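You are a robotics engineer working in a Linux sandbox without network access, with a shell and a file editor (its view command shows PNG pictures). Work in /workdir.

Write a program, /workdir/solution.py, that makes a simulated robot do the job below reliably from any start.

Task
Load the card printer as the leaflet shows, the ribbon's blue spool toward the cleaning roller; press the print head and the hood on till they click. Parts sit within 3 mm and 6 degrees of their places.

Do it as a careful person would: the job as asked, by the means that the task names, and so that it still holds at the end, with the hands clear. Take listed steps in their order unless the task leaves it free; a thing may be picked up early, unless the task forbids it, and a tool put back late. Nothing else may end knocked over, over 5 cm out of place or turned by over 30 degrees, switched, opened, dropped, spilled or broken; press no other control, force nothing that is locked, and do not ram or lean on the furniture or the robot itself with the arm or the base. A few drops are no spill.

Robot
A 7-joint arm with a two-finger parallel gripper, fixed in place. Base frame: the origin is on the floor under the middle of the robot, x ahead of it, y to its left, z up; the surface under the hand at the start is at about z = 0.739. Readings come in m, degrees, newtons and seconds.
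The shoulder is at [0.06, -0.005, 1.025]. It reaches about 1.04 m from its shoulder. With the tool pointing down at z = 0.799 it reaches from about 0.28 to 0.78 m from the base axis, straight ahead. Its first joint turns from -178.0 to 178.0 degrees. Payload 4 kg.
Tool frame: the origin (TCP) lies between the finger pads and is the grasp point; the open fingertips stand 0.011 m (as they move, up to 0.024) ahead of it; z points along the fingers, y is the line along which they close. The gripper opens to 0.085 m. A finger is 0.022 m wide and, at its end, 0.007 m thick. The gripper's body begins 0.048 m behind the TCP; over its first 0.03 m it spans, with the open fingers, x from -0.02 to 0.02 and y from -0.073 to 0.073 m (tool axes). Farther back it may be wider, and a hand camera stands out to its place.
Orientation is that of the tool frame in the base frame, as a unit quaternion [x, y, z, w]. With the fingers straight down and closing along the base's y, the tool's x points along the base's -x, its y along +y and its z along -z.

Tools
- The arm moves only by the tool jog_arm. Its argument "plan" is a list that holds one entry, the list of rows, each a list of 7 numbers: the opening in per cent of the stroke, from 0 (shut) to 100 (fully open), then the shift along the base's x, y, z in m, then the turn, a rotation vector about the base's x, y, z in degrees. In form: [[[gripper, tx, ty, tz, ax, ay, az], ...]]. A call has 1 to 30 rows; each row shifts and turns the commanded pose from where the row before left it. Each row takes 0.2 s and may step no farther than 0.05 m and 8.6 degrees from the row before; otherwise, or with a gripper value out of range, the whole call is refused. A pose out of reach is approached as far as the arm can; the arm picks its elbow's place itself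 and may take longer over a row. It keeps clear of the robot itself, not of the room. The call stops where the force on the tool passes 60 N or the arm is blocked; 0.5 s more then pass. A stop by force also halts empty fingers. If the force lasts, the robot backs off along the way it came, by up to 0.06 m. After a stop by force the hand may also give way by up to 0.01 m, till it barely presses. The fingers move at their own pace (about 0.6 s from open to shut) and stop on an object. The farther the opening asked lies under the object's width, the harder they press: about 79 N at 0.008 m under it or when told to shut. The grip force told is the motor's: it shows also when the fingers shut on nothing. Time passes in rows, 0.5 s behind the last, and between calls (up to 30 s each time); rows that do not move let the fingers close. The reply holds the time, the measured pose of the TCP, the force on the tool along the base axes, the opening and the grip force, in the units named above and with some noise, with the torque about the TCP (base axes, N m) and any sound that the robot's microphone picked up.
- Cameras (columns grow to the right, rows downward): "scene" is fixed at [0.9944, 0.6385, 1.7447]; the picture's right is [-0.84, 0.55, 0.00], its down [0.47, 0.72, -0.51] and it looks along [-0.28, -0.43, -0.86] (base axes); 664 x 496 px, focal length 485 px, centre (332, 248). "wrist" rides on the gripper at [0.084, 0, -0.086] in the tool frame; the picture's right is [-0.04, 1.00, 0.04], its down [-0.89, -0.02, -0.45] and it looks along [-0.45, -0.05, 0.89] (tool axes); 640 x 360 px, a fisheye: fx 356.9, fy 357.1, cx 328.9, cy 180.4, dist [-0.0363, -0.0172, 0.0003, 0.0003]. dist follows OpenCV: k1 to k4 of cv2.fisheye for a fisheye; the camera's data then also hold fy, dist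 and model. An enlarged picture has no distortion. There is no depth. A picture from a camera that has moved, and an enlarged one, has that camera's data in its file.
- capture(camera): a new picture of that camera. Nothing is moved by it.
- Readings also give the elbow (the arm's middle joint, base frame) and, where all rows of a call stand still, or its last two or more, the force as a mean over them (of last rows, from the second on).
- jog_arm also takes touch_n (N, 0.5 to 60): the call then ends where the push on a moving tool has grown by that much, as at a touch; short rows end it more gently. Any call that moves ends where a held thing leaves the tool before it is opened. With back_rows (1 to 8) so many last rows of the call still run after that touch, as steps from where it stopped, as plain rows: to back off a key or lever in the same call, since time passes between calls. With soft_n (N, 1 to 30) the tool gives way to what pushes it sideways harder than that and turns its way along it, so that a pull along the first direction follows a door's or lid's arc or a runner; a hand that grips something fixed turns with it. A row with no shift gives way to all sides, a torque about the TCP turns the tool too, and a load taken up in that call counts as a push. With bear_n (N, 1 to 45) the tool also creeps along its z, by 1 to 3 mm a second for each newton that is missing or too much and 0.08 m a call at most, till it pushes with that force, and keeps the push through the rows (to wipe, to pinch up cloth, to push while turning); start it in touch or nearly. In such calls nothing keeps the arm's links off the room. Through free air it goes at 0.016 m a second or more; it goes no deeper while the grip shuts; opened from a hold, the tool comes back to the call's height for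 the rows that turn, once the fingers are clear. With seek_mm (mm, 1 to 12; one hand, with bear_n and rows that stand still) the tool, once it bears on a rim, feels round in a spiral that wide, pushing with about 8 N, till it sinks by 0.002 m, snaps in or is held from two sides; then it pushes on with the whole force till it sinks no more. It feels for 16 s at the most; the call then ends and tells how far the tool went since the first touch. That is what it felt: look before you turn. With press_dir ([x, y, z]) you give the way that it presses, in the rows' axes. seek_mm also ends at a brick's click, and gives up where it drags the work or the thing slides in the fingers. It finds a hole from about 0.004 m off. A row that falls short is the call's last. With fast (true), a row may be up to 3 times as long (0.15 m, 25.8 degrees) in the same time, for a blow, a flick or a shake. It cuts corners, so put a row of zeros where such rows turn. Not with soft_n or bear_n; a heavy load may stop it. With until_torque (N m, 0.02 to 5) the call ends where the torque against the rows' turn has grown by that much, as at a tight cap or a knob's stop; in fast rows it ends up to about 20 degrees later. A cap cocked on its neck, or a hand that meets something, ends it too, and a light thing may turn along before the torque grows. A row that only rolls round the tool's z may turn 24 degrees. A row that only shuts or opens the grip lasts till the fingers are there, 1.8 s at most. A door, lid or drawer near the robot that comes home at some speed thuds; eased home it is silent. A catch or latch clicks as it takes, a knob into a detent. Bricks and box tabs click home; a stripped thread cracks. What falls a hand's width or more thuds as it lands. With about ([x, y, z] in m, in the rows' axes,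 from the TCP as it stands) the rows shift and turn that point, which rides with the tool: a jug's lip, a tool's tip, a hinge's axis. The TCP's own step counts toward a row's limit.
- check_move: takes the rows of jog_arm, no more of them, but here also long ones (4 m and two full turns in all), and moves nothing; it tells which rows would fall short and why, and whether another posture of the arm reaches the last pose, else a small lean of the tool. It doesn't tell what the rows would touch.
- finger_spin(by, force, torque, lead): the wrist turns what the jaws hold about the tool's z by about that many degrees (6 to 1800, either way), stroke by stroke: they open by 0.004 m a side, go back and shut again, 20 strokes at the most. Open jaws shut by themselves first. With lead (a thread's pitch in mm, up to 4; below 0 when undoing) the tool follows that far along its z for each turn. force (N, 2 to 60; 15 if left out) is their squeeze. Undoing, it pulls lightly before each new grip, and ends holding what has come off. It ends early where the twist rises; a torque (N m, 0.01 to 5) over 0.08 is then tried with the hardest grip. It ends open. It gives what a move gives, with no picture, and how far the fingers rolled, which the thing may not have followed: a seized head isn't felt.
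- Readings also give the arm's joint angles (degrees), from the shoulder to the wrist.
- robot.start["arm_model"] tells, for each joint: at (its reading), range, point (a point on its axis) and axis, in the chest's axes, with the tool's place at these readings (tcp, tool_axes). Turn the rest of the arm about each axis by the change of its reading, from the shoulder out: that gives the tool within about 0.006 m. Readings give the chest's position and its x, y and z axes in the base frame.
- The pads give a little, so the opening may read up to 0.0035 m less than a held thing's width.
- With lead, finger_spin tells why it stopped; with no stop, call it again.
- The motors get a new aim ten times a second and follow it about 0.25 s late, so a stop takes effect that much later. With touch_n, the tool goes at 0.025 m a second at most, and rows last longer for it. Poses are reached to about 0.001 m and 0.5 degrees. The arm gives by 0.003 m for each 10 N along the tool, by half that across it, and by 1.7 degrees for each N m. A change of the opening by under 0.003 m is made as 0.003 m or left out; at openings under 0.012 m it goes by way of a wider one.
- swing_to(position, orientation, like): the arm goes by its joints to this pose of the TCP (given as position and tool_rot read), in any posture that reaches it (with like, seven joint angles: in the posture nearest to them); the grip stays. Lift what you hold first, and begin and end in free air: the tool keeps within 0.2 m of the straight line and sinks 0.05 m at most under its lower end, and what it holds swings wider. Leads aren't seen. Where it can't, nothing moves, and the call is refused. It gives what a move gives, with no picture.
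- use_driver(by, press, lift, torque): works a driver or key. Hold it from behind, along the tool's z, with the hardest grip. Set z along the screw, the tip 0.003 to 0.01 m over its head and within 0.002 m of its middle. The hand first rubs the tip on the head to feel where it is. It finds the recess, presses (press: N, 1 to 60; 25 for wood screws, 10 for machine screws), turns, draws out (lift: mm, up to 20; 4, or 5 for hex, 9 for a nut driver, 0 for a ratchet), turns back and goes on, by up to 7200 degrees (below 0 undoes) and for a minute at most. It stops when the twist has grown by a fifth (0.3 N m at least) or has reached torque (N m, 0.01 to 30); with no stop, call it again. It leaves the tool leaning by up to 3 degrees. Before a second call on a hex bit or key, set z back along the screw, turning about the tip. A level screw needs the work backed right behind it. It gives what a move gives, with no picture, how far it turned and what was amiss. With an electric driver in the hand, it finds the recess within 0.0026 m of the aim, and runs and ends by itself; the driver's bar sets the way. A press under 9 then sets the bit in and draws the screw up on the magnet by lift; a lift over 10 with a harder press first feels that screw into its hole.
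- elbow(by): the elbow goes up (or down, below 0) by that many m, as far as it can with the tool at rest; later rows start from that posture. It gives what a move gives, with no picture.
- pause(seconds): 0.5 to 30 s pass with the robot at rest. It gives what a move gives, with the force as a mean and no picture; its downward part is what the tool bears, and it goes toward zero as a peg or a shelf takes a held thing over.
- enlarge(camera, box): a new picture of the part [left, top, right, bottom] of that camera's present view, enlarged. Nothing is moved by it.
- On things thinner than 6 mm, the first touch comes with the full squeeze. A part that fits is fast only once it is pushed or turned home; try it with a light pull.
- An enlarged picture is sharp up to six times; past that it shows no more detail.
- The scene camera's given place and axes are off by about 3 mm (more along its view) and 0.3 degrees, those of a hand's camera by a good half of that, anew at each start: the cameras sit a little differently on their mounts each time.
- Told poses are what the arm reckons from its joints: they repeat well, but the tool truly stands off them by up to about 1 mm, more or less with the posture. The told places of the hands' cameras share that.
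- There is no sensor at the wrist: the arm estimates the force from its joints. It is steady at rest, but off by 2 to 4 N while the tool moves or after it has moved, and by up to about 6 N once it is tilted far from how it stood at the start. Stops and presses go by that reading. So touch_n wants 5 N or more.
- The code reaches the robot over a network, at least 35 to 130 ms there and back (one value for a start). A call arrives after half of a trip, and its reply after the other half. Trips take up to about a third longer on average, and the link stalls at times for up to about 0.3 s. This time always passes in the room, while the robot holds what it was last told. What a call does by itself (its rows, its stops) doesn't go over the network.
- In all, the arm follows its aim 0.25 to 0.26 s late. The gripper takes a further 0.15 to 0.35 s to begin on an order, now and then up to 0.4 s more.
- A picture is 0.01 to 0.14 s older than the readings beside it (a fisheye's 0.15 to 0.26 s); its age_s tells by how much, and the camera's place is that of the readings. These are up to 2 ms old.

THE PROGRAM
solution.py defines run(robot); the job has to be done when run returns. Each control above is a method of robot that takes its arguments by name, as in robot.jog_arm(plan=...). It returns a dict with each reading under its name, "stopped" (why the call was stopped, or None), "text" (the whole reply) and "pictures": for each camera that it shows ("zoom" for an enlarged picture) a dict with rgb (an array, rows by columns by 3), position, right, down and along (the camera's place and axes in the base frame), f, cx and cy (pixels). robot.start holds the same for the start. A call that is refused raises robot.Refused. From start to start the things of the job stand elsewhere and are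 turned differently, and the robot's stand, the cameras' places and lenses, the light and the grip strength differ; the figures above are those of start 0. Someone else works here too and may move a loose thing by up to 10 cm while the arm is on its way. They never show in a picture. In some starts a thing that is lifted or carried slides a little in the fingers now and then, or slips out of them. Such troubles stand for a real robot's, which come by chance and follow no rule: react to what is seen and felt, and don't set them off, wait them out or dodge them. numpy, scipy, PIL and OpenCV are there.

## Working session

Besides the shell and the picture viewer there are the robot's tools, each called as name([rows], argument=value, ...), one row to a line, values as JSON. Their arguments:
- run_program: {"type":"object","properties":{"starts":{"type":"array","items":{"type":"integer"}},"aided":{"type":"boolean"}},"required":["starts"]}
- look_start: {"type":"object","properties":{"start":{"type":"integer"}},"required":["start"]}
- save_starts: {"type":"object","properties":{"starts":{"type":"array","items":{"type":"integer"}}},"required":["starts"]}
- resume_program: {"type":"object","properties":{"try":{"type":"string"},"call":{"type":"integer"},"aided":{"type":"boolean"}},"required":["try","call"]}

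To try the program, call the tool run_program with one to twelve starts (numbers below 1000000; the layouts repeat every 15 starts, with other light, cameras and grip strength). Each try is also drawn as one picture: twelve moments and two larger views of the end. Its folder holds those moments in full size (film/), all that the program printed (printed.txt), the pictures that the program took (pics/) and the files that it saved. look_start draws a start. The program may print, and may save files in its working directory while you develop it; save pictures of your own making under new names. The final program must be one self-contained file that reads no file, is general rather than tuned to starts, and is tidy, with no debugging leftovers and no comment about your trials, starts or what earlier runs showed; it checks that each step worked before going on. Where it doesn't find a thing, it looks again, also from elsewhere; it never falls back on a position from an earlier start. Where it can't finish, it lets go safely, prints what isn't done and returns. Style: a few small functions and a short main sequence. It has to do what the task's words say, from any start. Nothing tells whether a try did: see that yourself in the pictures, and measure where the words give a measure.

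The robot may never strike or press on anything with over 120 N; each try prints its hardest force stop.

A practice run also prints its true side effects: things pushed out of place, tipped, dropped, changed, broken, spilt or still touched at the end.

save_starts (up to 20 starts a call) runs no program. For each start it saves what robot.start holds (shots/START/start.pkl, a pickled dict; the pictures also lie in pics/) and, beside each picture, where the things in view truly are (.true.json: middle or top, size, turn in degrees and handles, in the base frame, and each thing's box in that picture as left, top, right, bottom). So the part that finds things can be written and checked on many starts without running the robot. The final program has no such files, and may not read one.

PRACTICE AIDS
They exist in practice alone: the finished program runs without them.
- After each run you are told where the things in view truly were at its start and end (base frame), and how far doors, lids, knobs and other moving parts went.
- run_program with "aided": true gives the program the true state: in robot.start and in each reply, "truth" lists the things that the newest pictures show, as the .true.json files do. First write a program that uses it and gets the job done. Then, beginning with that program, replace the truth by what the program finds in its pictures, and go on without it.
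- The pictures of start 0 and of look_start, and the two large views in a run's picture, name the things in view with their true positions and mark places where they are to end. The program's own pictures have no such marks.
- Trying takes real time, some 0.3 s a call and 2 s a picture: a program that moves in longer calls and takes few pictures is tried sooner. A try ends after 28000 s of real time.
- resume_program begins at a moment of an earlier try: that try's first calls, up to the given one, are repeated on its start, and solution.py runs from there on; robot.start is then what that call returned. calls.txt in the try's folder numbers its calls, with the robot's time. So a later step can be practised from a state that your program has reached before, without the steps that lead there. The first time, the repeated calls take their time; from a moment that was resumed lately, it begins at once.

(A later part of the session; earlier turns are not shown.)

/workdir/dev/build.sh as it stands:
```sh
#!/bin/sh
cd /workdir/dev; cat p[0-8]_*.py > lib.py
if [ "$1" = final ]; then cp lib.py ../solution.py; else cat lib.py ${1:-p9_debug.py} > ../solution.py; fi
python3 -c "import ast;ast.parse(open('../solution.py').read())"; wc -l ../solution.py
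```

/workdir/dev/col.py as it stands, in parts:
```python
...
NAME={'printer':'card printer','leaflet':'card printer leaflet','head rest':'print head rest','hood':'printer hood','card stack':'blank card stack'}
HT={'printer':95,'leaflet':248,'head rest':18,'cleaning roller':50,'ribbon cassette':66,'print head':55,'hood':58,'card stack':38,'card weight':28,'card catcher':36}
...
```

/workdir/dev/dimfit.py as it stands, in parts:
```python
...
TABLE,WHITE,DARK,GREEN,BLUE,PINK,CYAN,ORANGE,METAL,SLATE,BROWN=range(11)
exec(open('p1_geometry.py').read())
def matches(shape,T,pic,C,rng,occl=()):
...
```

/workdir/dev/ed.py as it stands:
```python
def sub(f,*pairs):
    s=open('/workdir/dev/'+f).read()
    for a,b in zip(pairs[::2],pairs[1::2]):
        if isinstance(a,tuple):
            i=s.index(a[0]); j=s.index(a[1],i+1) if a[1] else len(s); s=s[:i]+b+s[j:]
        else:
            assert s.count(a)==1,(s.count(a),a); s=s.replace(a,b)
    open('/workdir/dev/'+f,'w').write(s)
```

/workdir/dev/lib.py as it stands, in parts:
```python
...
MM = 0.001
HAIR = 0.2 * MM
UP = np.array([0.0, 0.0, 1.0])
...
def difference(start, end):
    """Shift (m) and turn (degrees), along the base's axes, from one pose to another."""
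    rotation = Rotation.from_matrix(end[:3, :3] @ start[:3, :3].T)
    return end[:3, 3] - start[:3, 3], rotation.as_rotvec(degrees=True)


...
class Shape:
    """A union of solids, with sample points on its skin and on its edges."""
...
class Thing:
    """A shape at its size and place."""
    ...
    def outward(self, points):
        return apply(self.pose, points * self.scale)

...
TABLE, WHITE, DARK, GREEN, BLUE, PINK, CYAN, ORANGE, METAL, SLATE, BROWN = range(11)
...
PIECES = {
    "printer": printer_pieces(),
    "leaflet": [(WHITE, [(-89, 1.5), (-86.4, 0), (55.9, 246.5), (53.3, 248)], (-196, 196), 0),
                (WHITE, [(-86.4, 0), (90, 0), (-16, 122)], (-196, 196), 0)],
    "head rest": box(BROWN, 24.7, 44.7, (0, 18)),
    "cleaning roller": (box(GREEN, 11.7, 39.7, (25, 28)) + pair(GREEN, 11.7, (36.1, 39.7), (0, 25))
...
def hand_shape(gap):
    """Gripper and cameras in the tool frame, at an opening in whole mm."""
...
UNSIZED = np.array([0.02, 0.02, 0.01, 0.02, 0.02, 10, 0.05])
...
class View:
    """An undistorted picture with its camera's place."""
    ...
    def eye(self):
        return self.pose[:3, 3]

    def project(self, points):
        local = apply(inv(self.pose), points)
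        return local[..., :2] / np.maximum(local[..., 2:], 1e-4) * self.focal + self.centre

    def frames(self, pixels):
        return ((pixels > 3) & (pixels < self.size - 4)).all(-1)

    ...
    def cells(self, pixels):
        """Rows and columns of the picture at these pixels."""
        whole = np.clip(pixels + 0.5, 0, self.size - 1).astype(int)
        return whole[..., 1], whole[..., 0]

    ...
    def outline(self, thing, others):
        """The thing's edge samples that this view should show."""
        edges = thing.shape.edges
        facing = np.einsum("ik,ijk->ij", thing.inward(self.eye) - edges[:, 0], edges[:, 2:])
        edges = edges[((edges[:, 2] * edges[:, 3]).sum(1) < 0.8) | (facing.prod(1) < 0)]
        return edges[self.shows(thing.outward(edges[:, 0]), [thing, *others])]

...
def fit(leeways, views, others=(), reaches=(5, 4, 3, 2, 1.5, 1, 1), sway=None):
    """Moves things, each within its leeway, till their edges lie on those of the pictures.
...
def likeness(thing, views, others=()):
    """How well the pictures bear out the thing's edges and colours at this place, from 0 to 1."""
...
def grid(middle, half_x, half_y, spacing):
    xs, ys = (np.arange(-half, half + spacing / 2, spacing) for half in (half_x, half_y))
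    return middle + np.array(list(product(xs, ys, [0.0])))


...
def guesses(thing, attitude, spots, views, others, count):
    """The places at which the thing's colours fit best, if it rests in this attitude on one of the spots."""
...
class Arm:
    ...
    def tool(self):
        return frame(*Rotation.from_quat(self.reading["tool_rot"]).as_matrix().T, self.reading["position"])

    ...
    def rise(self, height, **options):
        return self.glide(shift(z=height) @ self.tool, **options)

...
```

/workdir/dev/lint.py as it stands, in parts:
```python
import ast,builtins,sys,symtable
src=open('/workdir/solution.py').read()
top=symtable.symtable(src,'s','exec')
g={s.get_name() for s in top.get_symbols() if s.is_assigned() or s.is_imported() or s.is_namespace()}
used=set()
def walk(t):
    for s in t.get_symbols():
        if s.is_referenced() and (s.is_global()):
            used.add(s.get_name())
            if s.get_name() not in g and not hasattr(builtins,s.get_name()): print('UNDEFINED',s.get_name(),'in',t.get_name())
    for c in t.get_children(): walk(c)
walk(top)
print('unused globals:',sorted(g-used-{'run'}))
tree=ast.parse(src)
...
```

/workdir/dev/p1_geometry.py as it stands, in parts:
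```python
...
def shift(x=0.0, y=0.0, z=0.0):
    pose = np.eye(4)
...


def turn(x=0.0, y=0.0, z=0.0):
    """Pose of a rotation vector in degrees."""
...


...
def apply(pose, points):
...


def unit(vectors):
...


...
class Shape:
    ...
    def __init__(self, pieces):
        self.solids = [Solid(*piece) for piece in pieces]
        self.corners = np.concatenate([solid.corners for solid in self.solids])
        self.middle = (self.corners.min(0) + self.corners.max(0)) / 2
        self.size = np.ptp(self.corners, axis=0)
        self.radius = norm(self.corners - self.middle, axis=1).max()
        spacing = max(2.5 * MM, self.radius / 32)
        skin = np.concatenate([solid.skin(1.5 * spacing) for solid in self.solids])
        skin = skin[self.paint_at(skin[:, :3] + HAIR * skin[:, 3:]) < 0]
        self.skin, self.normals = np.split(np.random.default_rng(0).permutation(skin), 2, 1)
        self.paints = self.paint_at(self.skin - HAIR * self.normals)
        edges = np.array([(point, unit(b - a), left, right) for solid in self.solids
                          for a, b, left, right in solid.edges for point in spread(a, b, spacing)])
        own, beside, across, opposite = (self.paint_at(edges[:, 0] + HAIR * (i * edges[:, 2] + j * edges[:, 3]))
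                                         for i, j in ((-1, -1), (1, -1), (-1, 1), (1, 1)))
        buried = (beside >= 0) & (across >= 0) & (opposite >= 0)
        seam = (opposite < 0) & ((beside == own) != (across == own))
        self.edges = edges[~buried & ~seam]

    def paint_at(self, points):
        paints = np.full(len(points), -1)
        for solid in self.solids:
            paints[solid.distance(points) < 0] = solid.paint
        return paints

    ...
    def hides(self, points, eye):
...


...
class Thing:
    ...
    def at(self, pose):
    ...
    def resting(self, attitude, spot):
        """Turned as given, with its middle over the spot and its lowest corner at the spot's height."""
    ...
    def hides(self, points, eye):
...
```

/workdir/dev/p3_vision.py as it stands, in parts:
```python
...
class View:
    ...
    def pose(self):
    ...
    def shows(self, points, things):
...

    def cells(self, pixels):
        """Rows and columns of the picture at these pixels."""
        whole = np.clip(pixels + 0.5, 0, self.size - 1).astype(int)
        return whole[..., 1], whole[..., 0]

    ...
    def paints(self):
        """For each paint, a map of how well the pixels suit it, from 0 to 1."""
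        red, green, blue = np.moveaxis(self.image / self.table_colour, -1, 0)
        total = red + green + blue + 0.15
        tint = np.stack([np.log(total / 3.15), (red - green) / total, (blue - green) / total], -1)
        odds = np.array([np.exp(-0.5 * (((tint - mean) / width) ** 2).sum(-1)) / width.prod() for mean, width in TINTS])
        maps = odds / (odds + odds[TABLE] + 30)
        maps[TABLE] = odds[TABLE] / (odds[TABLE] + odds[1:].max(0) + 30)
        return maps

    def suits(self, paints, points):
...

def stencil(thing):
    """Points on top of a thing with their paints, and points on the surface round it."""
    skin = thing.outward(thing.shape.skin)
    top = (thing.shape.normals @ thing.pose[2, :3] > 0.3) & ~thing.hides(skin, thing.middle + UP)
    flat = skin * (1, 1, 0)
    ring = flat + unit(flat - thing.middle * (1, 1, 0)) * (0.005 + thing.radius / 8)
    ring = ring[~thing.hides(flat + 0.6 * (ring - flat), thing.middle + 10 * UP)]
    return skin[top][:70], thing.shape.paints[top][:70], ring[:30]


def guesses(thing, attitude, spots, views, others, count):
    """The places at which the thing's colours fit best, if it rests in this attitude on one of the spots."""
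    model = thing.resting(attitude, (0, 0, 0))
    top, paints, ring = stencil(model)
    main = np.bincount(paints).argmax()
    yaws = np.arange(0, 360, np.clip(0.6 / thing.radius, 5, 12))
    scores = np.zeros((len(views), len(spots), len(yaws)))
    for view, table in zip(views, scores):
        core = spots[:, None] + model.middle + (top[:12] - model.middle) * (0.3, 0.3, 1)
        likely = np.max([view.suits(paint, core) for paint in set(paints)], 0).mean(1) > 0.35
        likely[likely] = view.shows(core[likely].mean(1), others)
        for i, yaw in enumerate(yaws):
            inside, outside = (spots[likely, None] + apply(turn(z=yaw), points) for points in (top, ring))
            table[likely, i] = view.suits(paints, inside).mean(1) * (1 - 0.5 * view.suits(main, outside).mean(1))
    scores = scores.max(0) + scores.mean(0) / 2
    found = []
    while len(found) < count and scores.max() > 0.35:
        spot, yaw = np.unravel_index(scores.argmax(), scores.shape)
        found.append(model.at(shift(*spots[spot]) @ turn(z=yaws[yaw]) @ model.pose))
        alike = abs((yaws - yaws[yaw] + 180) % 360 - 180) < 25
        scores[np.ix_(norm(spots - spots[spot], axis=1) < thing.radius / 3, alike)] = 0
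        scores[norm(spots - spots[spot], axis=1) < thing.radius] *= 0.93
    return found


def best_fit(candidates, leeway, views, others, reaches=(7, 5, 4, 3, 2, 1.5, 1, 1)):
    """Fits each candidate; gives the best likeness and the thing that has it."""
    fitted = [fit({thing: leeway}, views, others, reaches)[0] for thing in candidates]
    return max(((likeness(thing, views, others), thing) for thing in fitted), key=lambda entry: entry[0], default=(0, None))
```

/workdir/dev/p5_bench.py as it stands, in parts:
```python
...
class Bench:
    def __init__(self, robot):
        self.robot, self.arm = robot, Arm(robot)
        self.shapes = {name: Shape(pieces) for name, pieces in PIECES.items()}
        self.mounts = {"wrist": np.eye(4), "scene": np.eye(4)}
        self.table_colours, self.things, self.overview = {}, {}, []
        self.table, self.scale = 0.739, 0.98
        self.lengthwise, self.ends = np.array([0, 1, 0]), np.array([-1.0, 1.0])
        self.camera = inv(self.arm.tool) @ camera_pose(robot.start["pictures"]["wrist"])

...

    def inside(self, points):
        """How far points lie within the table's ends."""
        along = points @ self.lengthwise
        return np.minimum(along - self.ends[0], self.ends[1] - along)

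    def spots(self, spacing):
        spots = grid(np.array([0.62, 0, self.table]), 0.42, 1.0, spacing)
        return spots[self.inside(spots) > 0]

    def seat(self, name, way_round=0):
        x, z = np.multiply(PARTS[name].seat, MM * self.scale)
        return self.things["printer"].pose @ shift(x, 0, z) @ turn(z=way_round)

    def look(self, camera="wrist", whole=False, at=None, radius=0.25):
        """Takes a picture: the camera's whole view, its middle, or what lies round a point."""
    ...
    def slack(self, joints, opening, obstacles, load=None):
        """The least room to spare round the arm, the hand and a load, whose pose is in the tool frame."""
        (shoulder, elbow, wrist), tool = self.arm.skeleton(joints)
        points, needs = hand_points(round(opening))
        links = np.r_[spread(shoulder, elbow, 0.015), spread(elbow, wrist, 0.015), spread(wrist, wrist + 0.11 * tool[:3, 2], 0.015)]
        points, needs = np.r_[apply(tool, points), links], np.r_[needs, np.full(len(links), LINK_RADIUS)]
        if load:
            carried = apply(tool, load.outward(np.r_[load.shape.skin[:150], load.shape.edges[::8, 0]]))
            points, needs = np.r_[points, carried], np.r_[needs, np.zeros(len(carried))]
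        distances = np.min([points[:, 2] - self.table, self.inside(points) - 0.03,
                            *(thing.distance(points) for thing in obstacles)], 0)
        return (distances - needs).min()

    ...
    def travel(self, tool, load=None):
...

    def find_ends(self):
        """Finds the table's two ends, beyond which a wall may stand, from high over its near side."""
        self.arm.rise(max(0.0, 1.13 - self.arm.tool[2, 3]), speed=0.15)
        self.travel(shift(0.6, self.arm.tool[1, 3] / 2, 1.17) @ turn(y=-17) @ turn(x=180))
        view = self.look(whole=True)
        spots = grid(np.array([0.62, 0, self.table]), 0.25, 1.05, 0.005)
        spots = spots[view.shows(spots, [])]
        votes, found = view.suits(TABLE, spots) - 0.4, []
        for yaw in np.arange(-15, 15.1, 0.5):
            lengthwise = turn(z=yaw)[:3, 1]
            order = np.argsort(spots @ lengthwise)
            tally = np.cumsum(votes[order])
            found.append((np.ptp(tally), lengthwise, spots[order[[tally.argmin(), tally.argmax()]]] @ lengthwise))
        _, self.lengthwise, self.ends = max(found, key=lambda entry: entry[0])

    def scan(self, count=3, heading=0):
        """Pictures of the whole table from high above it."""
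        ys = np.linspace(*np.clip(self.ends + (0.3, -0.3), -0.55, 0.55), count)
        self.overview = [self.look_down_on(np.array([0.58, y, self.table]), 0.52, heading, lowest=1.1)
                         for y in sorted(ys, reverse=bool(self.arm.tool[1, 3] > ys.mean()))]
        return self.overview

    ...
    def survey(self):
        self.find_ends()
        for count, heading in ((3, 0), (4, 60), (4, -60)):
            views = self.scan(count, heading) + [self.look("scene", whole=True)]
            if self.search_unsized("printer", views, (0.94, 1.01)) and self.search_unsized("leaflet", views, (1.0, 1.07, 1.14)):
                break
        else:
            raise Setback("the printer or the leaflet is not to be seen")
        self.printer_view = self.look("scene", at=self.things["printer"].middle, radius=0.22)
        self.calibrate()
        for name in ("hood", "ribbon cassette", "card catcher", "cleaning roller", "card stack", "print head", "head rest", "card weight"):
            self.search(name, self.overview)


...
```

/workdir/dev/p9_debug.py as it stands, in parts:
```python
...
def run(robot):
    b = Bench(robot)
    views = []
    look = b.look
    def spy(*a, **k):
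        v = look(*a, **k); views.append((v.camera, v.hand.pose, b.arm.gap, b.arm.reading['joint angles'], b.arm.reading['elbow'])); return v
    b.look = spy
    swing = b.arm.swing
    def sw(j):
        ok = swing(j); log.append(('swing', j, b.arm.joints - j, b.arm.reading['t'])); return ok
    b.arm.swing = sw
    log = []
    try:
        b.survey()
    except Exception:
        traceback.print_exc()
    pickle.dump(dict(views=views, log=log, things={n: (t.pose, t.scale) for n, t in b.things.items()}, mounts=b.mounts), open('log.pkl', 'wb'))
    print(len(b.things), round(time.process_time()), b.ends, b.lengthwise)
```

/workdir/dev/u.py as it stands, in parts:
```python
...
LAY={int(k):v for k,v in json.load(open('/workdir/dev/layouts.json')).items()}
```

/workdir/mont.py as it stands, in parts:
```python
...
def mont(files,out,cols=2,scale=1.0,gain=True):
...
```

View /tmp/a.png

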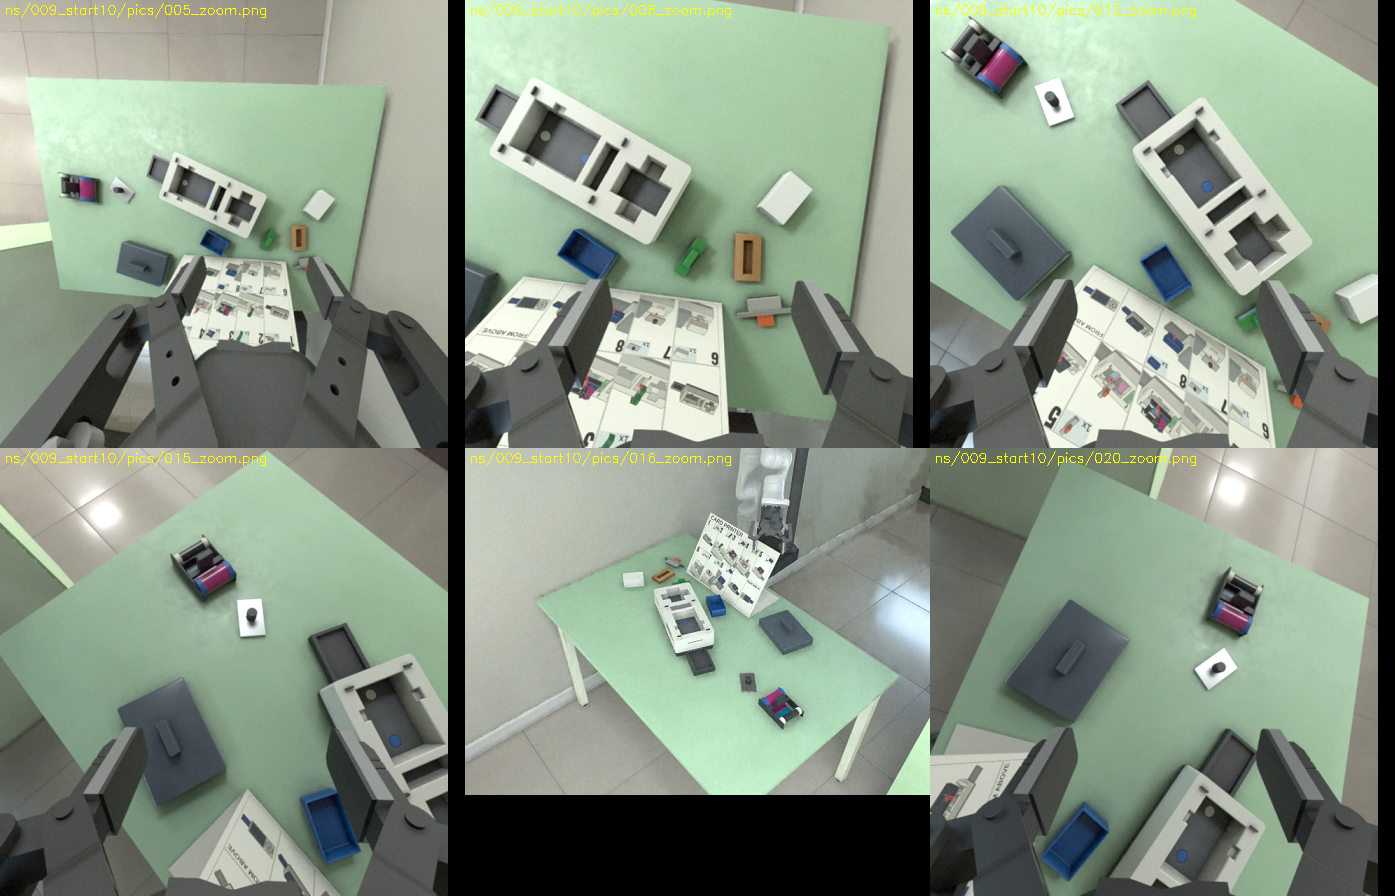

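```bash
cd /workdir/dev && cat > off.py <<'E'
"""offline: views of a run"""
from u import *
import glob,time
exec(open('/workdir/dev/lib.py').read())
import col
truepose=col.truepose; HT=col.HT; NAME=col.NAME
def load(f):
    p=json.load(open(f+'.json')); p={k:np.array(v) if isinstance(v,list) else v for k,v in p.items()}; p['rgb']=cv2.imread(f+'.png')[...,::-1].copy(); return p
class Fake:
    class Refused(Exception): pass
    def __init__(s,st): s.start=st
SH={n:Shape(p) for n,p in PIECES.items()}
def truething(s,n):
    T=truepose(s,n,False)
    if T is None: return None
    L=LAY[s%15]; k=L['card printer leaflet']['size'][0]/.392 if n=='leaflet' else L['card printer']['size'][0]/.413
    return Thing(n,SH[n],T,k)
def runviews(r):
    r=glob.glob(f'/workdir/runs/{r}*')[0] if not r.startswith('/') else r
    d=pickle.load(open(r+'/log.pkl','rb')); s=int(r.split('start')[1].strip('/').split('_')[0])
    fs=sorted(glob.glob(r+'/pics/*zoom.png')); V=[]; tc={}
    for f,(c,hp,gap,*_) in zip(fs,d['views']):
        v=View(c,load(f[:-4]),np.eye(4),Thing('hand',hand_shape(round(gap)),hp),tc.get(c))
        if c not in tc:
            px=v.project(grid(np.array([0.65,0.05,.739]),0.25,0.45,0.01)); co=v.image[v.cells(px[v.frames(px)])]; g=co[:,1]/(co.sum(1)+30)
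            v.table_colour=tc[c]=np.median(co[g>np.percentile(g,40)],0)
        v.file=f; V.append(v)
    return s,d,V
def draw(v,things,others=(),col=(0,0,255),crop=None,zoom=1):
    im=cv2.imread(v.file); im=np.clip((im/np.percentile(im,99.5))**.7*255,0,255).astype(np.uint8)
    o=np.zeros(2)
    if crop:
        c=v.project(things[0].middle); o=np.clip(c-crop,0,v.size-2*crop).astype(int); im=im[o[1]:o[1]+2*crop,o[0]:o[0]+2*crop]
    im=cv2.resize(im,None,fx=zoom,fy=zoom,interpolation=cv2.INTER_CUBIC)
    for t in things:
        e=v.outline(t,[x for x in [*things,*others] if x is not t])
        for q in (v.project(t.outward(e[:,0]))-o+.5)*zoom-.5: cv2.circle(im,tuple(np.round(q).astype(int).tolist()),0 if zoom<2 else 1,col,-1)
    return im
E
cat > t1.py <<'E'
from off import *
s,d,V=runviews('009')
views=V[1:5]
for n in ('printer','leaflet'):
    t=truething(s,n); print(n,t.scale,'true likeness',likeness(t,views),[round(likeness(t,[v]),2) for v in views])
    f=fit({t:UNSIZED},views,(),(20,15,12,9,7,5,3,2,1))[0]; print(' fit from truth',difference(t.pose,f.pose),f.scale,likeness(f,views),[round(likeness(f,[v]),2) for v in views])
    for k in (0.94,1.01) if n=='printer' else (1,1.07,1.14):
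        t0=time.time()
        G=guesses(Thing(n,SH[n],np.eye(4),k),np.eye(4),grid(np.array([.62,0,.739]),.42,1,.012),views,[],2)
        for g in G:
            f=fit({g:UNSIZED},views,(),(20,15,12,9,7,5,3,2,1))[0]
            print(k,difference(t.pose,g.pose),'->',difference(t.pose,f.pose),round(f.scale,3),round(likeness(f,views),2),round(time.time()-t0,1))
mont([draw(v,[truething(s,'printer'),truething(s,'leaflet')]) for v in views],'/tmp/a.png',2,1,False)
E
python3 t1.py
```

```text
printer 1.0217917675544794 true likeness 0.49500708275456223 [np.float64(0.48), np.float64(0.61), np.float64(0.53), np.float64(0.32)]
 fit from truth (array([-0.0003,  0.0001,  0.0025]), array([-0.0003,  0.0002,  0.1742])) 1.0210219494181039 0.5211155887882236 [np.float64(0.54), np.float64(0.65), np.float64(0.55), np.float64(0.3)]
0.94 (array([-0.019 , -0.006 ,  0.0045]), array([0., 0., 1.])) -> (array([-0.0171, -0.0077,  0.0051]), array([ 0.0005, -0.0004,  1.6047])) 0.938 0.21 4.9
0.94 (array([-0.259 , -0.582 ,  0.0045]), array([  0.,   0., 116.])) -> (array([-0.261 , -0.5817, -0.0021]), array([  0.    ,   0.0001, 115.2336])) 0.918 0.05 4.9
1.01 (array([-0.019 , -0.006 ,  0.0045]), array([0., 0., 1.])) -> (array([-0.015 , -0.0076,  0.0079]), array([-0.0007,  0.0005,  0.3369])) 1.009 0.27 4.7
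1.01 (array([-0.283 , -0.582 ,  0.0045]), array([  0.,   0., 116.])) -> (array([-0.2803, -0.5842, -0.0055]), array([  0.0001,   0.0001, 115.4498])) 0.986 0.05 4.8
leaflet 1.030612244897959 true likeness 0.515925487195883 [np.float64(0.56), np.float64(0.61), np.float64(0.35), np.float64(0.41)]
 fit from truth (array([0.0006, 0.0006, 0.0074]), array([-0.0002, -0.0001,  0.2278])) 1.0312824356101253 0.5913134768087007 [np.float64(0.72), np.float64(0.74), np.float64(0.51), np.float64(0.41)]
1 (array([ 0.226 , -0.4185,  0.0048]), array([  0.,   0., -86.])) -> (array([ 0.2318, -0.4129, -0.0002]), array([  0.    ,  -0.0001, -87.017 ])) 0.958 0.02 4.1
1 (array([ 0.418 , -0.4305,  0.0048]), array([  0.,   0., -86.])) -> (array([ 0.4164, -0.4281,  0.002 ]), array([ -0.    ,  -0.    , -83.1904])) 0.988 0.01 4.1
1.07 (array([ 0.238 , -0.4185,  0.0048]), array([  0.,   0., -86.])) -> (array([ 0.2432, -0.4131,  0.0029]), array([ -0.    ,  -0.    , -84.4775])) 1.049 0.01 4.0
1.07 (array([ 0.406 , -0.4305,  0.0048]), array([  0.,   0., -86.])) -> (array([ 0.4138, -0.4269,  0.0012]), array([ -0.   ,  -0.   , -85.524])) 1.056 0.01 4.1
1.14 (array([ 0.274 , -0.4186,  0.0048]), array([  0.,   0., -86.])) -> (array([ 0.2814, -0.4165,  0.0006]), array([  0.    ,  -0.0001, -84.56  ])) 1.112 0.02 4.1
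1.14 (array([ 0.37  , -0.4186,  0.0048]), array([  0.,   0., -86.])) -> (array([ 0.3694, -0.416 ,  0.005 ]), array([  0.    ,  -0.    , -87.2157])) 1.139 0.01 4.1
```

View /tmp/a.png

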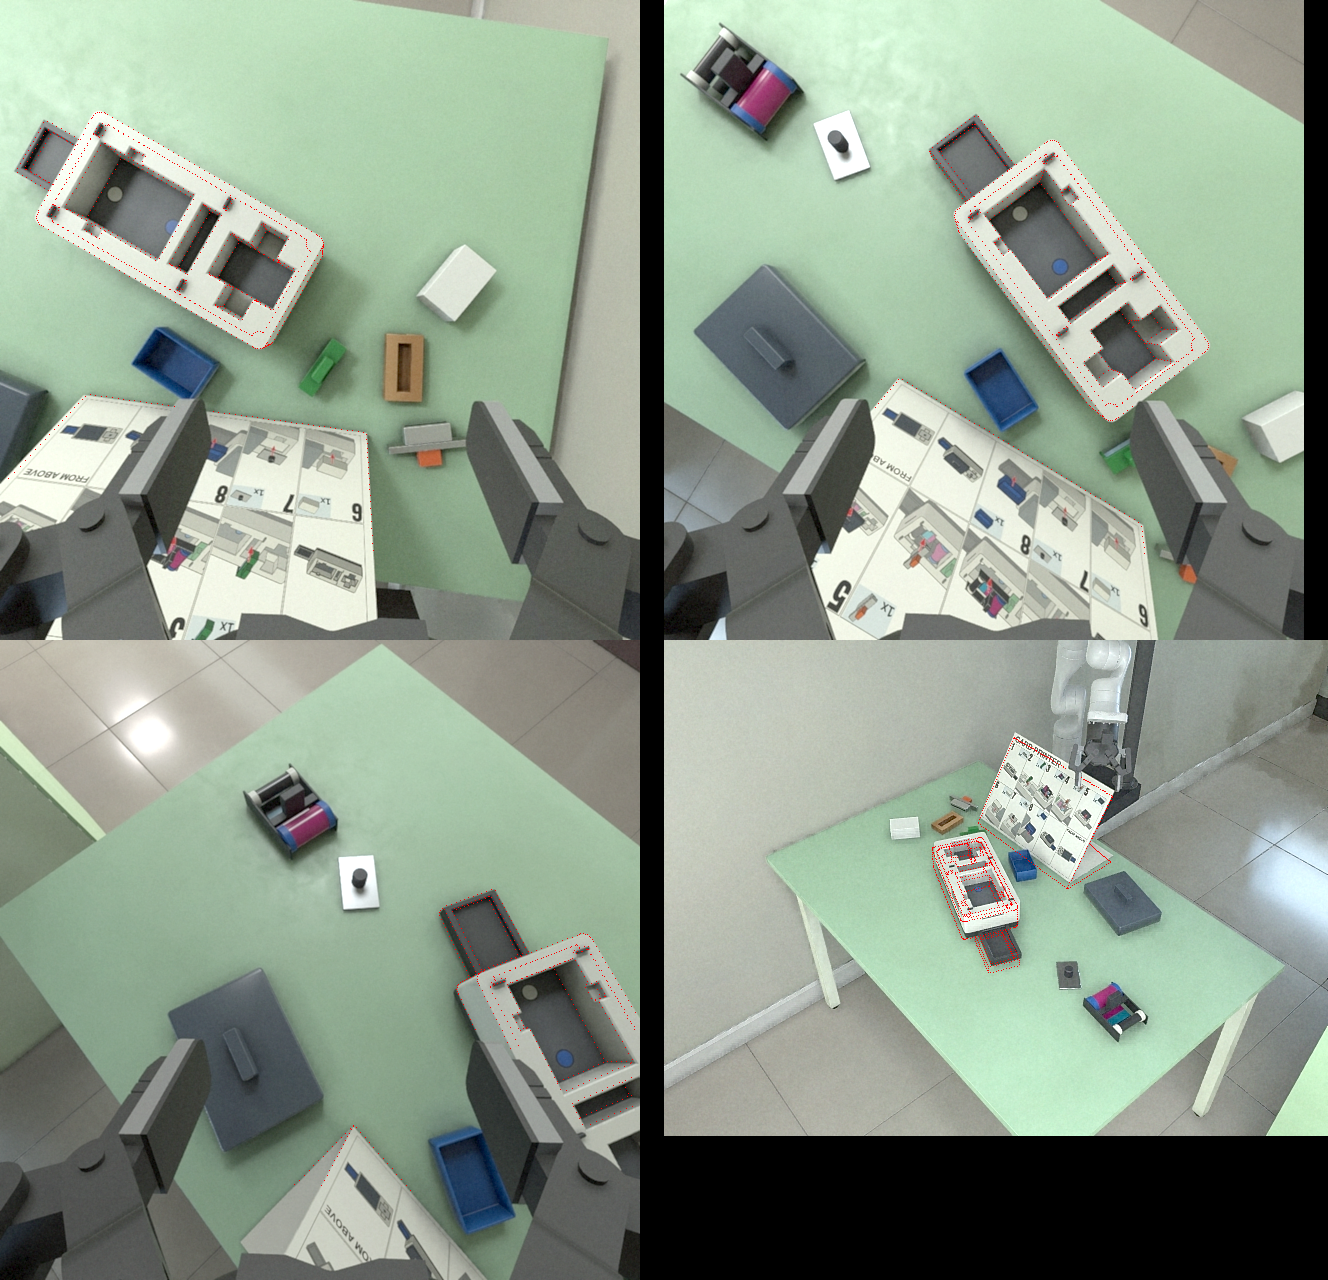

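```bash
cd /workdir/dev && python3 - <<'E'
from ed import sub
sub('p1_geometry.py',('        own, beside, across, opposite = (self.paint_at(edges','    def paint_at'),'''        self.edges = edges[self.stand_out(edges, HAIR) & self.stand_out(edges, 2 * MM)]

    def stand_out(self, edges, probe):
        """Which edges are neither buried nor mere seams in a face, judged at that distance from them."""
        own, beside, across, opposite = (self.paint_at(edges[:, 0] + probe * (i * edges[:, 2] + j * edges[:, 3]))
                                         for i, j in ((-1, -1), (1, -1), (-1, 1), (1, 1)))
        buried = (beside >= 0) & (across >= 0) & (opposite >= 0)
        seam = (opposite < 0) & (own >= 0) & ((beside == own) != (across == own))
        return ~buried & ~seam

''')
sub('p3_vision.py',('def stencil(thing):','def best_fit'),'''def stencil(thing):
    """Points on top of a thing with their paints, and points in the air round its rim."""
    skin, normals = thing.outward(thing.shape.skin), thing.shape.normals @ thing.pose[:3, :3].T
    top = (normals[:, 2] > 0.3) & ~thing.hides(skin, thing.middle + 10 * UP)
    ring = skin[top] + unit((skin[top] - thing.middle) * (1, 1, 0)) * (0.005 + thing.radius / 10)
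    ring = ring[~thing.hides(ring - UP, thing.middle + 100 * UP)]
    count = int(40 + 800 * thing.radius)
    return skin[top][:count], thing.shape.paints[top][:count], ring[:count // 2]


def guesses(thing, attitude, spots, views, others, count):
    """The places at which the thing's colours fit best, if it rests in this attitude on one of the spots."""
    model = thing.resting(attitude, (0, 0, 0))
    top, paints, ring = stencil(model)
    main = np.bincount(paints).argmax()
    yaws = np.arange(0, 360, np.clip(0.6 / thing.radius, 5, 12))
    scores, weights = np.zeros((len(views), len(spots), len(yaws))), np.zeros((len(views), len(spots), 1))
    for view, table, weight in zip(views, scores, weights):
        core = spots[:, None] + model.middle + (top[:12] - model.middle) * (0.3, 0.3, 1)
        weight[:, 0] = view.shows(core.mean(1), others)
        likely = np.max([view.suits(paint, core) for paint in set(paints)], 0).mean(1) * weight[:, 0] > 0.35
        for i, yaw in enumerate(yaws):
            inside, outside = (spots[likely, None] + apply(turn(z=yaw), points) for points in (top, ring))
            table[likely, i] = view.suits(paints, inside).mean(1) * (1 - 0.7 * view.suits(main, outside).mean(1))
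    scores = (scores.max(0) + 2 * scores.sum(0) / (weights.sum(0) + 0.3)) / 3
    found = []
    while len(found) < count and scores.max() > 0.2:
        spot, yaw = np.unravel_index(scores.argmax(), scores.shape)
        found.append(model.at(shift(*spots[spot]) @ turn(z=yaws[yaw]) @ model.pose))
        alike = abs((yaws - yaws[yaw] + 180) % 360 - 180) < 25
        scores[np.ix_(norm(spots - spots[spot], axis=1) < min(thing.radius / 3, 0.02), alike)] = 0
        scores[norm(spots - spots[spot], axis=1) < thing.radius] *= 0.93
    return found


''')
E
./build.sh; sed -i 's/grid(np.array(\[.62,0,.739\]),.42,1,.012)/grid(np.array([.62,0.3,.739]),.42,.62,.012)/' t1.py; python3 t1.py
```

```text
805 ../solution.py
printer 1.0217917675544794 true likeness 0.5945783093815044 [np.float64(0.63), np.float64(0.77), np.float64(0.62), np.float64(0.32)]
 fit from truth (array([-0.0004,  0.0001,  0.0026]), array([-0.0005,  0.0003,  0.1857])) 1.0210260008970247 0.6387056098256929 [np.float64(0.72), np.float64(0.82), np.float64(0.67), np.float64(0.3)]
0.94 (array([-0.007 , -0.01  ,  0.0045]), array([0., 0., 1.])) -> (array([-0.0037, -0.005 ,  0.0067]), array([-0.0001, -0.0005,  0.5055])) 0.993 0.38 8.9
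0.94 (array([-0.319 ,  0.158 ,  0.0045]), array([ 0.,  0., 31.])) -> (array([-0.3194,  0.1571, -0.0008]), array([-0.0001,  0.0001, 30.4967])) 0.941 0.11 9.0
1.01 (array([-0.007 ,  0.002 ,  0.0045]), array([0., 0., 1.])) -> (array([-0.0004,  0.    ,  0.0027]), array([-0.0004,  0.0003,  0.1904])) 1.021 0.64 9.1
1.01 (array([-0.019 , -0.022 ,  0.0045]), array([0., 0., 1.])) -> (array([-0.0108, -0.022 ,  0.0015]), array([ 0.0006, -0.0003,  0.1612])) 1.024 0.31 9.3
leaflet 1.030612244897959 true likeness 0.515925487195883 [np.float64(0.56), np.float64(0.61), np.float64(0.35), np.float64(0.41)]
 fit from truth (array([0.0006, 0.0006, 0.0074]), array([-0.0002, -0.0001,  0.2278])) 1.0312824356101253 0.5913134768087007 [np.float64(0.72), np.float64(0.74), np.float64(0.51), np.float64(0.41)]
1 (array([0.0215, 0.046 , 0.0048]), array([  0.,   0., 179.])) -> (array([ 0.0159,  0.0481, -0.0011]), array([  0.0001,  -0.0001, 178.4928])) 0.985 0.22 8.1
1 (array([-0.0737, -0.1944,  0.0048]), array([  0.,   0., -51.])) -> (array([-0.0762, -0.1959,  0.0031]), array([ -0.0001,  -0.0003, -51.048 ])) 1.01 0.28 8.2
1.07 (array([-0.0261,  0.0825,  0.0048]), array([  0.,   0., 104.])) -> (array([-0.0235,  0.0792,  0.0115]), array([ -0.0001,   0.0001, 104.5395])) 1.048 0.12 8.7
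1.07 (array([ 0.1055, -0.4699,  0.0048]), array([  0.,   0., 169.])) -> (array([ 0.1183, -0.4699,  0.0087]), array([ -0.    ,  -0.0001, 173.7726])) 1.078 0.05 8.7
1.14 (array([0.0106, 0.034 , 0.0048]), array([ 0.,  0., -1.])) -> (array([-0.0027,  0.0267, -0.0064]), array([ 0.0002,  0.0001, -2.7053])) 1.159 0.15 9.3
1.14 (array([ 0.1174, -0.4579,  0.0048]), array([  0.,   0., 169.])) -> (array([ 0.1239, -0.4632,  0.0031]), array([ -0.    ,   0.    , 169.3869])) 1.135 0.07 9.3
```

```bash
cd /workdir/dev && cat > t2.py <<'E'
from off import *
for l in range(15):
    t=LAY[l]['card printer leaflet']; p=LAY[l]['card printer']; print(l,np.round(t['centre'][:2],2),t['yaw'],np.round(p['centre'][:2],2),p['yaw'],end=' | ')
s,d,V=runviews('009')
mont([(np.dstack([v.paints[DARK],v.paints[TABLE]*.5,v.paints[WHITE]])*255).astype(np.uint8) for v in V[:6]],'/tmp/a.png',3,.6,False)
E
python3 t2.py
```

```text
0 [0.34 0.06] 88.0 [0.68 0.15] 108.0 | 1 [ 0.37 -0.05] 91.0 [0.7  0.15] 96.0 | 2 [ 0.31 -0.14] 87.0 [0.66 0.01] 104.0 | 3 [ 0.3  -0.13] 88.0 [ 0.63 -0.03] 100.0 | 4 [ 0.31 -0.04] 88.0 [0.62 0.08] 88.0 | 5 [0.31 0.05] 88.0 [0.67 0.15] 58.0 | Traceback (most recent call last):
  File "/workdir/dev/t2.py", line 3, in <module>
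    t=LAY[l]['card printer leaflet']; p=LAY[l]['card printer']; print(l,np.round(t['centre'][:2],2),t['yaw'],np.round(p['centre'][:2],2),p['yaw'],end=' | ')
      ~~~~~~^^^^^^^^^^^^^^^^^^^^^^^^
KeyError: 'card printer leaflet'
```

View /tmp/a.png

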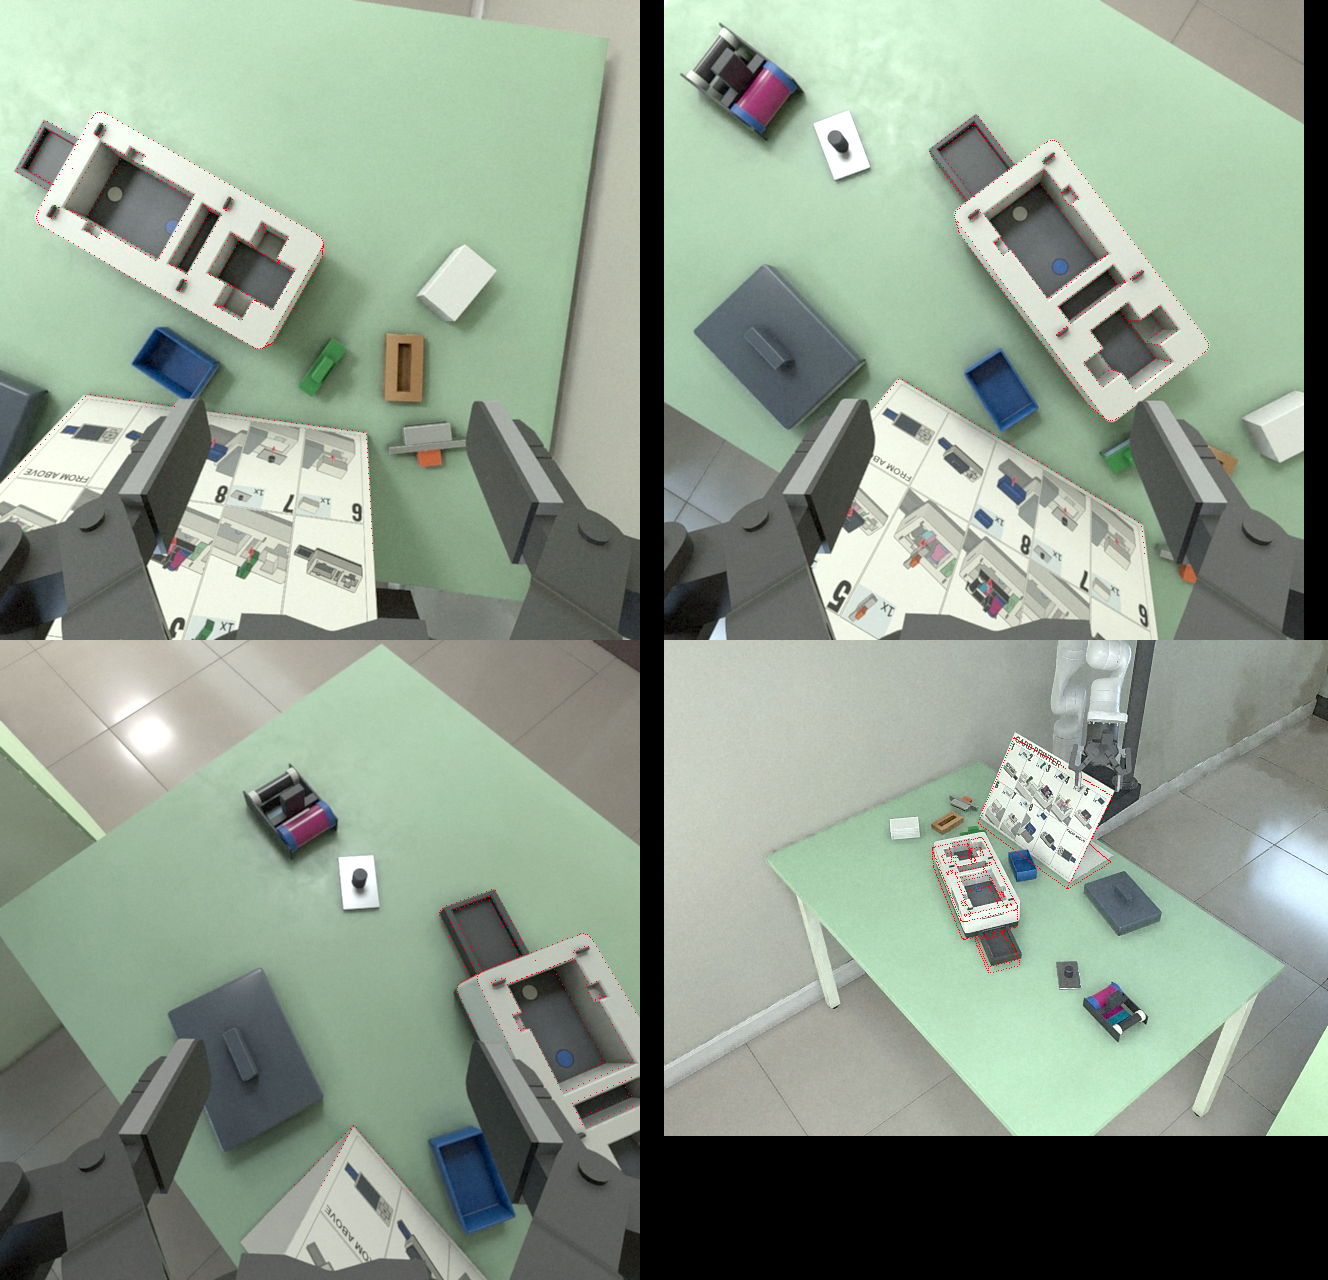

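```bash
cd /workdir/dev && python3 - <<'E'
from ed import sub
sub('p3_vision.py',('def stencil(thing):','def best_fit'),'''def stencil(thing):
    """Points on top of a thing with their paints, and points on the table round it."""
    skin, normals = thing.outward(thing.shape.skin), thing.shape.normals @ thing.pose[:3, :3].T
    top = (normals[:, 2] > 0.3) & ~thing.hides(skin, thing.middle + 100 * UP)
    flat = skin[top] * (1, 1, 0)
    ring = flat + unit(flat) * (0.006 + thing.radius / 10)
    ring = ring[~thing.hides(flat + 0.8 * (ring - flat), thing.middle + 100 * UP)]
    count = int(40 + 600 * thing.radius)
    return skin[top][:count], thing.shape.paints[top][:count], ring[:count // 2]


def guesses(thing, attitude, spots, views, others, count):
    """The places at which the thing's colours fit best, if it rests in this attitude on one of the spots."""
    model = thing.resting(attitude, (0, 0, 0))
    top, paints, ring = stencil(model)
    masks = [view.uncovered(others) for view in views]

    def agreement(points, paints):
        cells = [view.cells(view.project(points)) for view in views]
        suited = sum((view.paints[(paints, *cell)] * mask[cell]).mean(-1) for view, mask, cell in zip(views, masks, cells))
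        return suited / (0.2 + sum(mask[cell].mean(-1) for mask, cell in zip(masks, cells)))

    core = spots[:, None] + top[:12] * (0.4, 0.4, 1)
    spots = spots[sum(agreement(core, paint) for paint in set(paints)) > 0.4]
    yaws = np.arange(0, 360, np.clip(0.6 / thing.radius, 5, 12))
    scores = np.stack([agreement(spots[:, None] + apply(turn(z=yaw), top), paints) ** 2
                       * (0.3 + 0.7 * bare(spots[:, None] + apply(turn(z=yaw), ring), views).mean(1)) for yaw in yaws], 1)
    found = []
    while len(found) < count and scores.max(initial=0) > 0.05:
        spot, yaw = np.unravel_index(scores.argmax(), scores.shape)
        found.append(model.at(shift(*spots[spot]) @ turn(z=yaws[yaw]) @ model.pose))
        alike = abs((yaws - yaws[yaw] + 180) % 360 - 180) < 25
        scores[np.ix_(norm(spots - spots[spot], axis=1) < min(thing.radius / 3, 0.02), alike)] = 0
        scores[norm(spots - spots[spot], axis=1) < thing.radius] *= 0.9
    return found


def bare(points, views):
    """How surely some picture shows the bare table at these points, from 0 to 1."""
    return np.max([view.suits(TABLE, points) for view in views], 0)


''',
'''        maps[TABLE] = odds[TABLE] / (odds[TABLE] + odds[1:].max(0) + 30)
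        return maps
''','''        maps[TABLE] = odds[TABLE] / (odds[TABLE] + odds[1:].max(0) + 30)
        return maps * self.uncovered([])
''',
'''    def cells(self, pixels):''','''    def uncovered(self, things):
        """A mask of the picture without its border, the hand and these things."""
        mask = np.pad(np.ones(self.size[::-1] - 2, np.float32), 1)
        for thing in (*things, self.hand):
            for corners in (thing.outward(solid.corners) for solid in thing.shape.solids):
                if ((corners - self.eye) @ self.pose[:3, 2] > 5 * MM).all():
                    cv2.fillConvexPoly(mask, cv2.convexHull(self.project(corners).round().astype(np.int32)), 0)
        return mask

    def cells(self, pixels):''')
sub('p5_bench.py',
'        self.lengthwise, self.ends = np.array([0, 1, 0]), np.array([-1.0, 1.0])\n','        self.table_axes, self.table_spans = np.eye(3)[:2], np.array([(0.1, 1.2), (-1.1, 1.1)])\n',
('    def inside(self, points):','    def seat('),'''    def inside(self, points):
        """How far points lie within the table's sides, and within its ends."""
        along = points @ self.table_axes.T
        return np.minimum(along - self.table_spans[:, 0], self.table_spans[:, 1] - along)

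    def spots(self, spacing):
        spots = grid(np.array([0.65, 0, self.table]), 0.55, 1.1, spacing)
        return spots[self.inside(spots).min(1) > 0]

''',
'self.inside(points) - 0.03','self.inside(points)[:, 1] - 0.03',
('    def find_ends(self):','    def scan('),'''    def find_table(self):
        """Finds the table's edges from high above it; a wall may stand at either of its ends."""
        self.arm.rise(max(0.0, 1.13 - self.arm.tool[2, 3]), speed=0.15)
        self.travel(shift(0.6, self.arm.tool[1, 3] / 2, 1.17) @ turn(y=-17) @ turn(x=180))
        views = [self.look(whole=True), self.look("scene", whole=True)]
        spots = self.spots(0.005)
        spots = spots[np.any([view.shows(spots, []) for view in views], 0)]
        votes, found = bare(spots, views) - 0.3, []
        for yaw in np.arange(-15, 15.1, 0.5):
            axes = turn(z=yaw)[:3, :2].T
            along = axes @ spots.T
            tallies = np.cumsum(votes[along.argsort()], 1)
            found.append((np.ptp(tallies, axis=1).sum(), axes,
                          np.take_along_axis(np.sort(along), np.c_[tallies.argmin(1), tallies.argmax(1)], 1)))
        _, self.table_axes, self.table_spans = max(found, key=lambda entry: entry[0])

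''','self.ends + (0.3, -0.3)','self.table_spans[1] + (0.3, -0.3)','self.find_ends()','self.find_table()')
sub('p9_debug.py','b.ends, b.lengthwise','b.table_spans.ravel(), b.table_axes[1]')
E
./build.sh; python3 lint.py;  sed -i 's/,.42,.62,.012)/,.38,.62,.012)/' t1.py; python3 t1.py
```

```text
822 ../solution.py
unused globals: ['ARM_ERROR', 'FREE', 'json']
unused methods: ['set_jaws']
printer 1.0217917675544794 true likeness 0.5945783093815044 [np.float64(0.63), np.float64(0.77), np.float64(0.62), np.float64(0.32)]
 fit from truth (array([-0.0004,  0.0001,  0.0026]), array([-0.0005,  0.0003,  0.1857])) 1.0210260008970247 0.6387056098256929 [np.float64(0.72), np.float64(0.82), np.float64(0.67), np.float64(0.3)]
0.94 (array([-0.003 ,  0.002 ,  0.0045]), array([0., 0., 1.])) -> (array([-0.0004,  0.    ,  0.0027]), array([-0.0004,  0.0003,  0.1909])) 1.021 0.64 12.8
0.94 (array([-0.231 , -0.586 ,  0.0045]), array([  0.,   0., -74.])) -> (array([-0.227 , -0.5887, -0.0049]), array([ -0.0001,  -0.0001, -74.4038])) 0.92 0.05 12.9
1.01 (array([-0.003 ,  0.002 ,  0.0045]), array([0., 0., 1.])) -> (array([-0.0004,  0.0001,  0.0026]), array([-0.0005,  0.0003,  0.1865])) 1.021 0.64 12.4
1.01 (array([-0.015 , -0.022 ,  0.0045]), array([0., 0., 1.])) -> (array([-0.0102, -0.0214,  0.0001]), array([ 0.0007, -0.0004,  0.0778])) 1.027 0.34 12.7
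leaflet 1.030612244897959 true likeness 0.514724603318103 [np.float64(0.56), np.float64(0.6), np.float64(0.35), np.float64(0.41)]
 fit from truth (array([0.0006, 0.0006, 0.0074]), array([-0.0002, -0.0001,  0.2278])) 1.0312824356101253 0.5913134768087007 [np.float64(0.72), np.float64(0.74), np.float64(0.51), np.float64(0.41)]
1 (array([-0.0095, -0.002 ,  0.0048]), array([ 0.,  0., -1.])) -> (array([-0.0042,  0.0013,  0.0163]), array([-0.0001, -0.    , -0.0246])) 1.033 0.64 9.2
1 (array([-0.0095, -0.026 ,  0.0048]), array([0., 0., 4.])) -> (array([-0.0111, -0.0164,  0.0061]), array([-0.0002, -0.0001,  5.6013])) 0.97 0.37 9.2
1.07 (array([-0.0215, -0.026 ,  0.0048]), array([ 0.,  0., -1.])) -> (array([-0.0162, -0.0121,  0.0055]), array([ 0.0002,  0.0001, -1.8246])) 1.044 0.43 10.0
1.07 (array([-0.0095, -0.002 ,  0.0048]), array([ 0.,  0., -1.])) -> (array([0.0006, 0.0006, 0.0078]), array([-0.0004, -0.0003,  0.218 ])) 1.032 0.61 10.1
1.14 (array([-0.0214, -0.014 ,  0.0048]), array([ 0.,  0., -1.])) -> (array([-0.0103, -0.0132,  0.0064]), array([ 0.0003,  0.0002, -0.7246])) 1.11 0.41 10.9
1.14 (array([ 0.326 , -0.4106,  0.0048]), array([  0.,   0., -86.])) -> (array([ 0.3228, -0.4057,  0.0039]), array([ -0.    ,   0.    , -84.9397])) 1.126 0.02 10.9
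```

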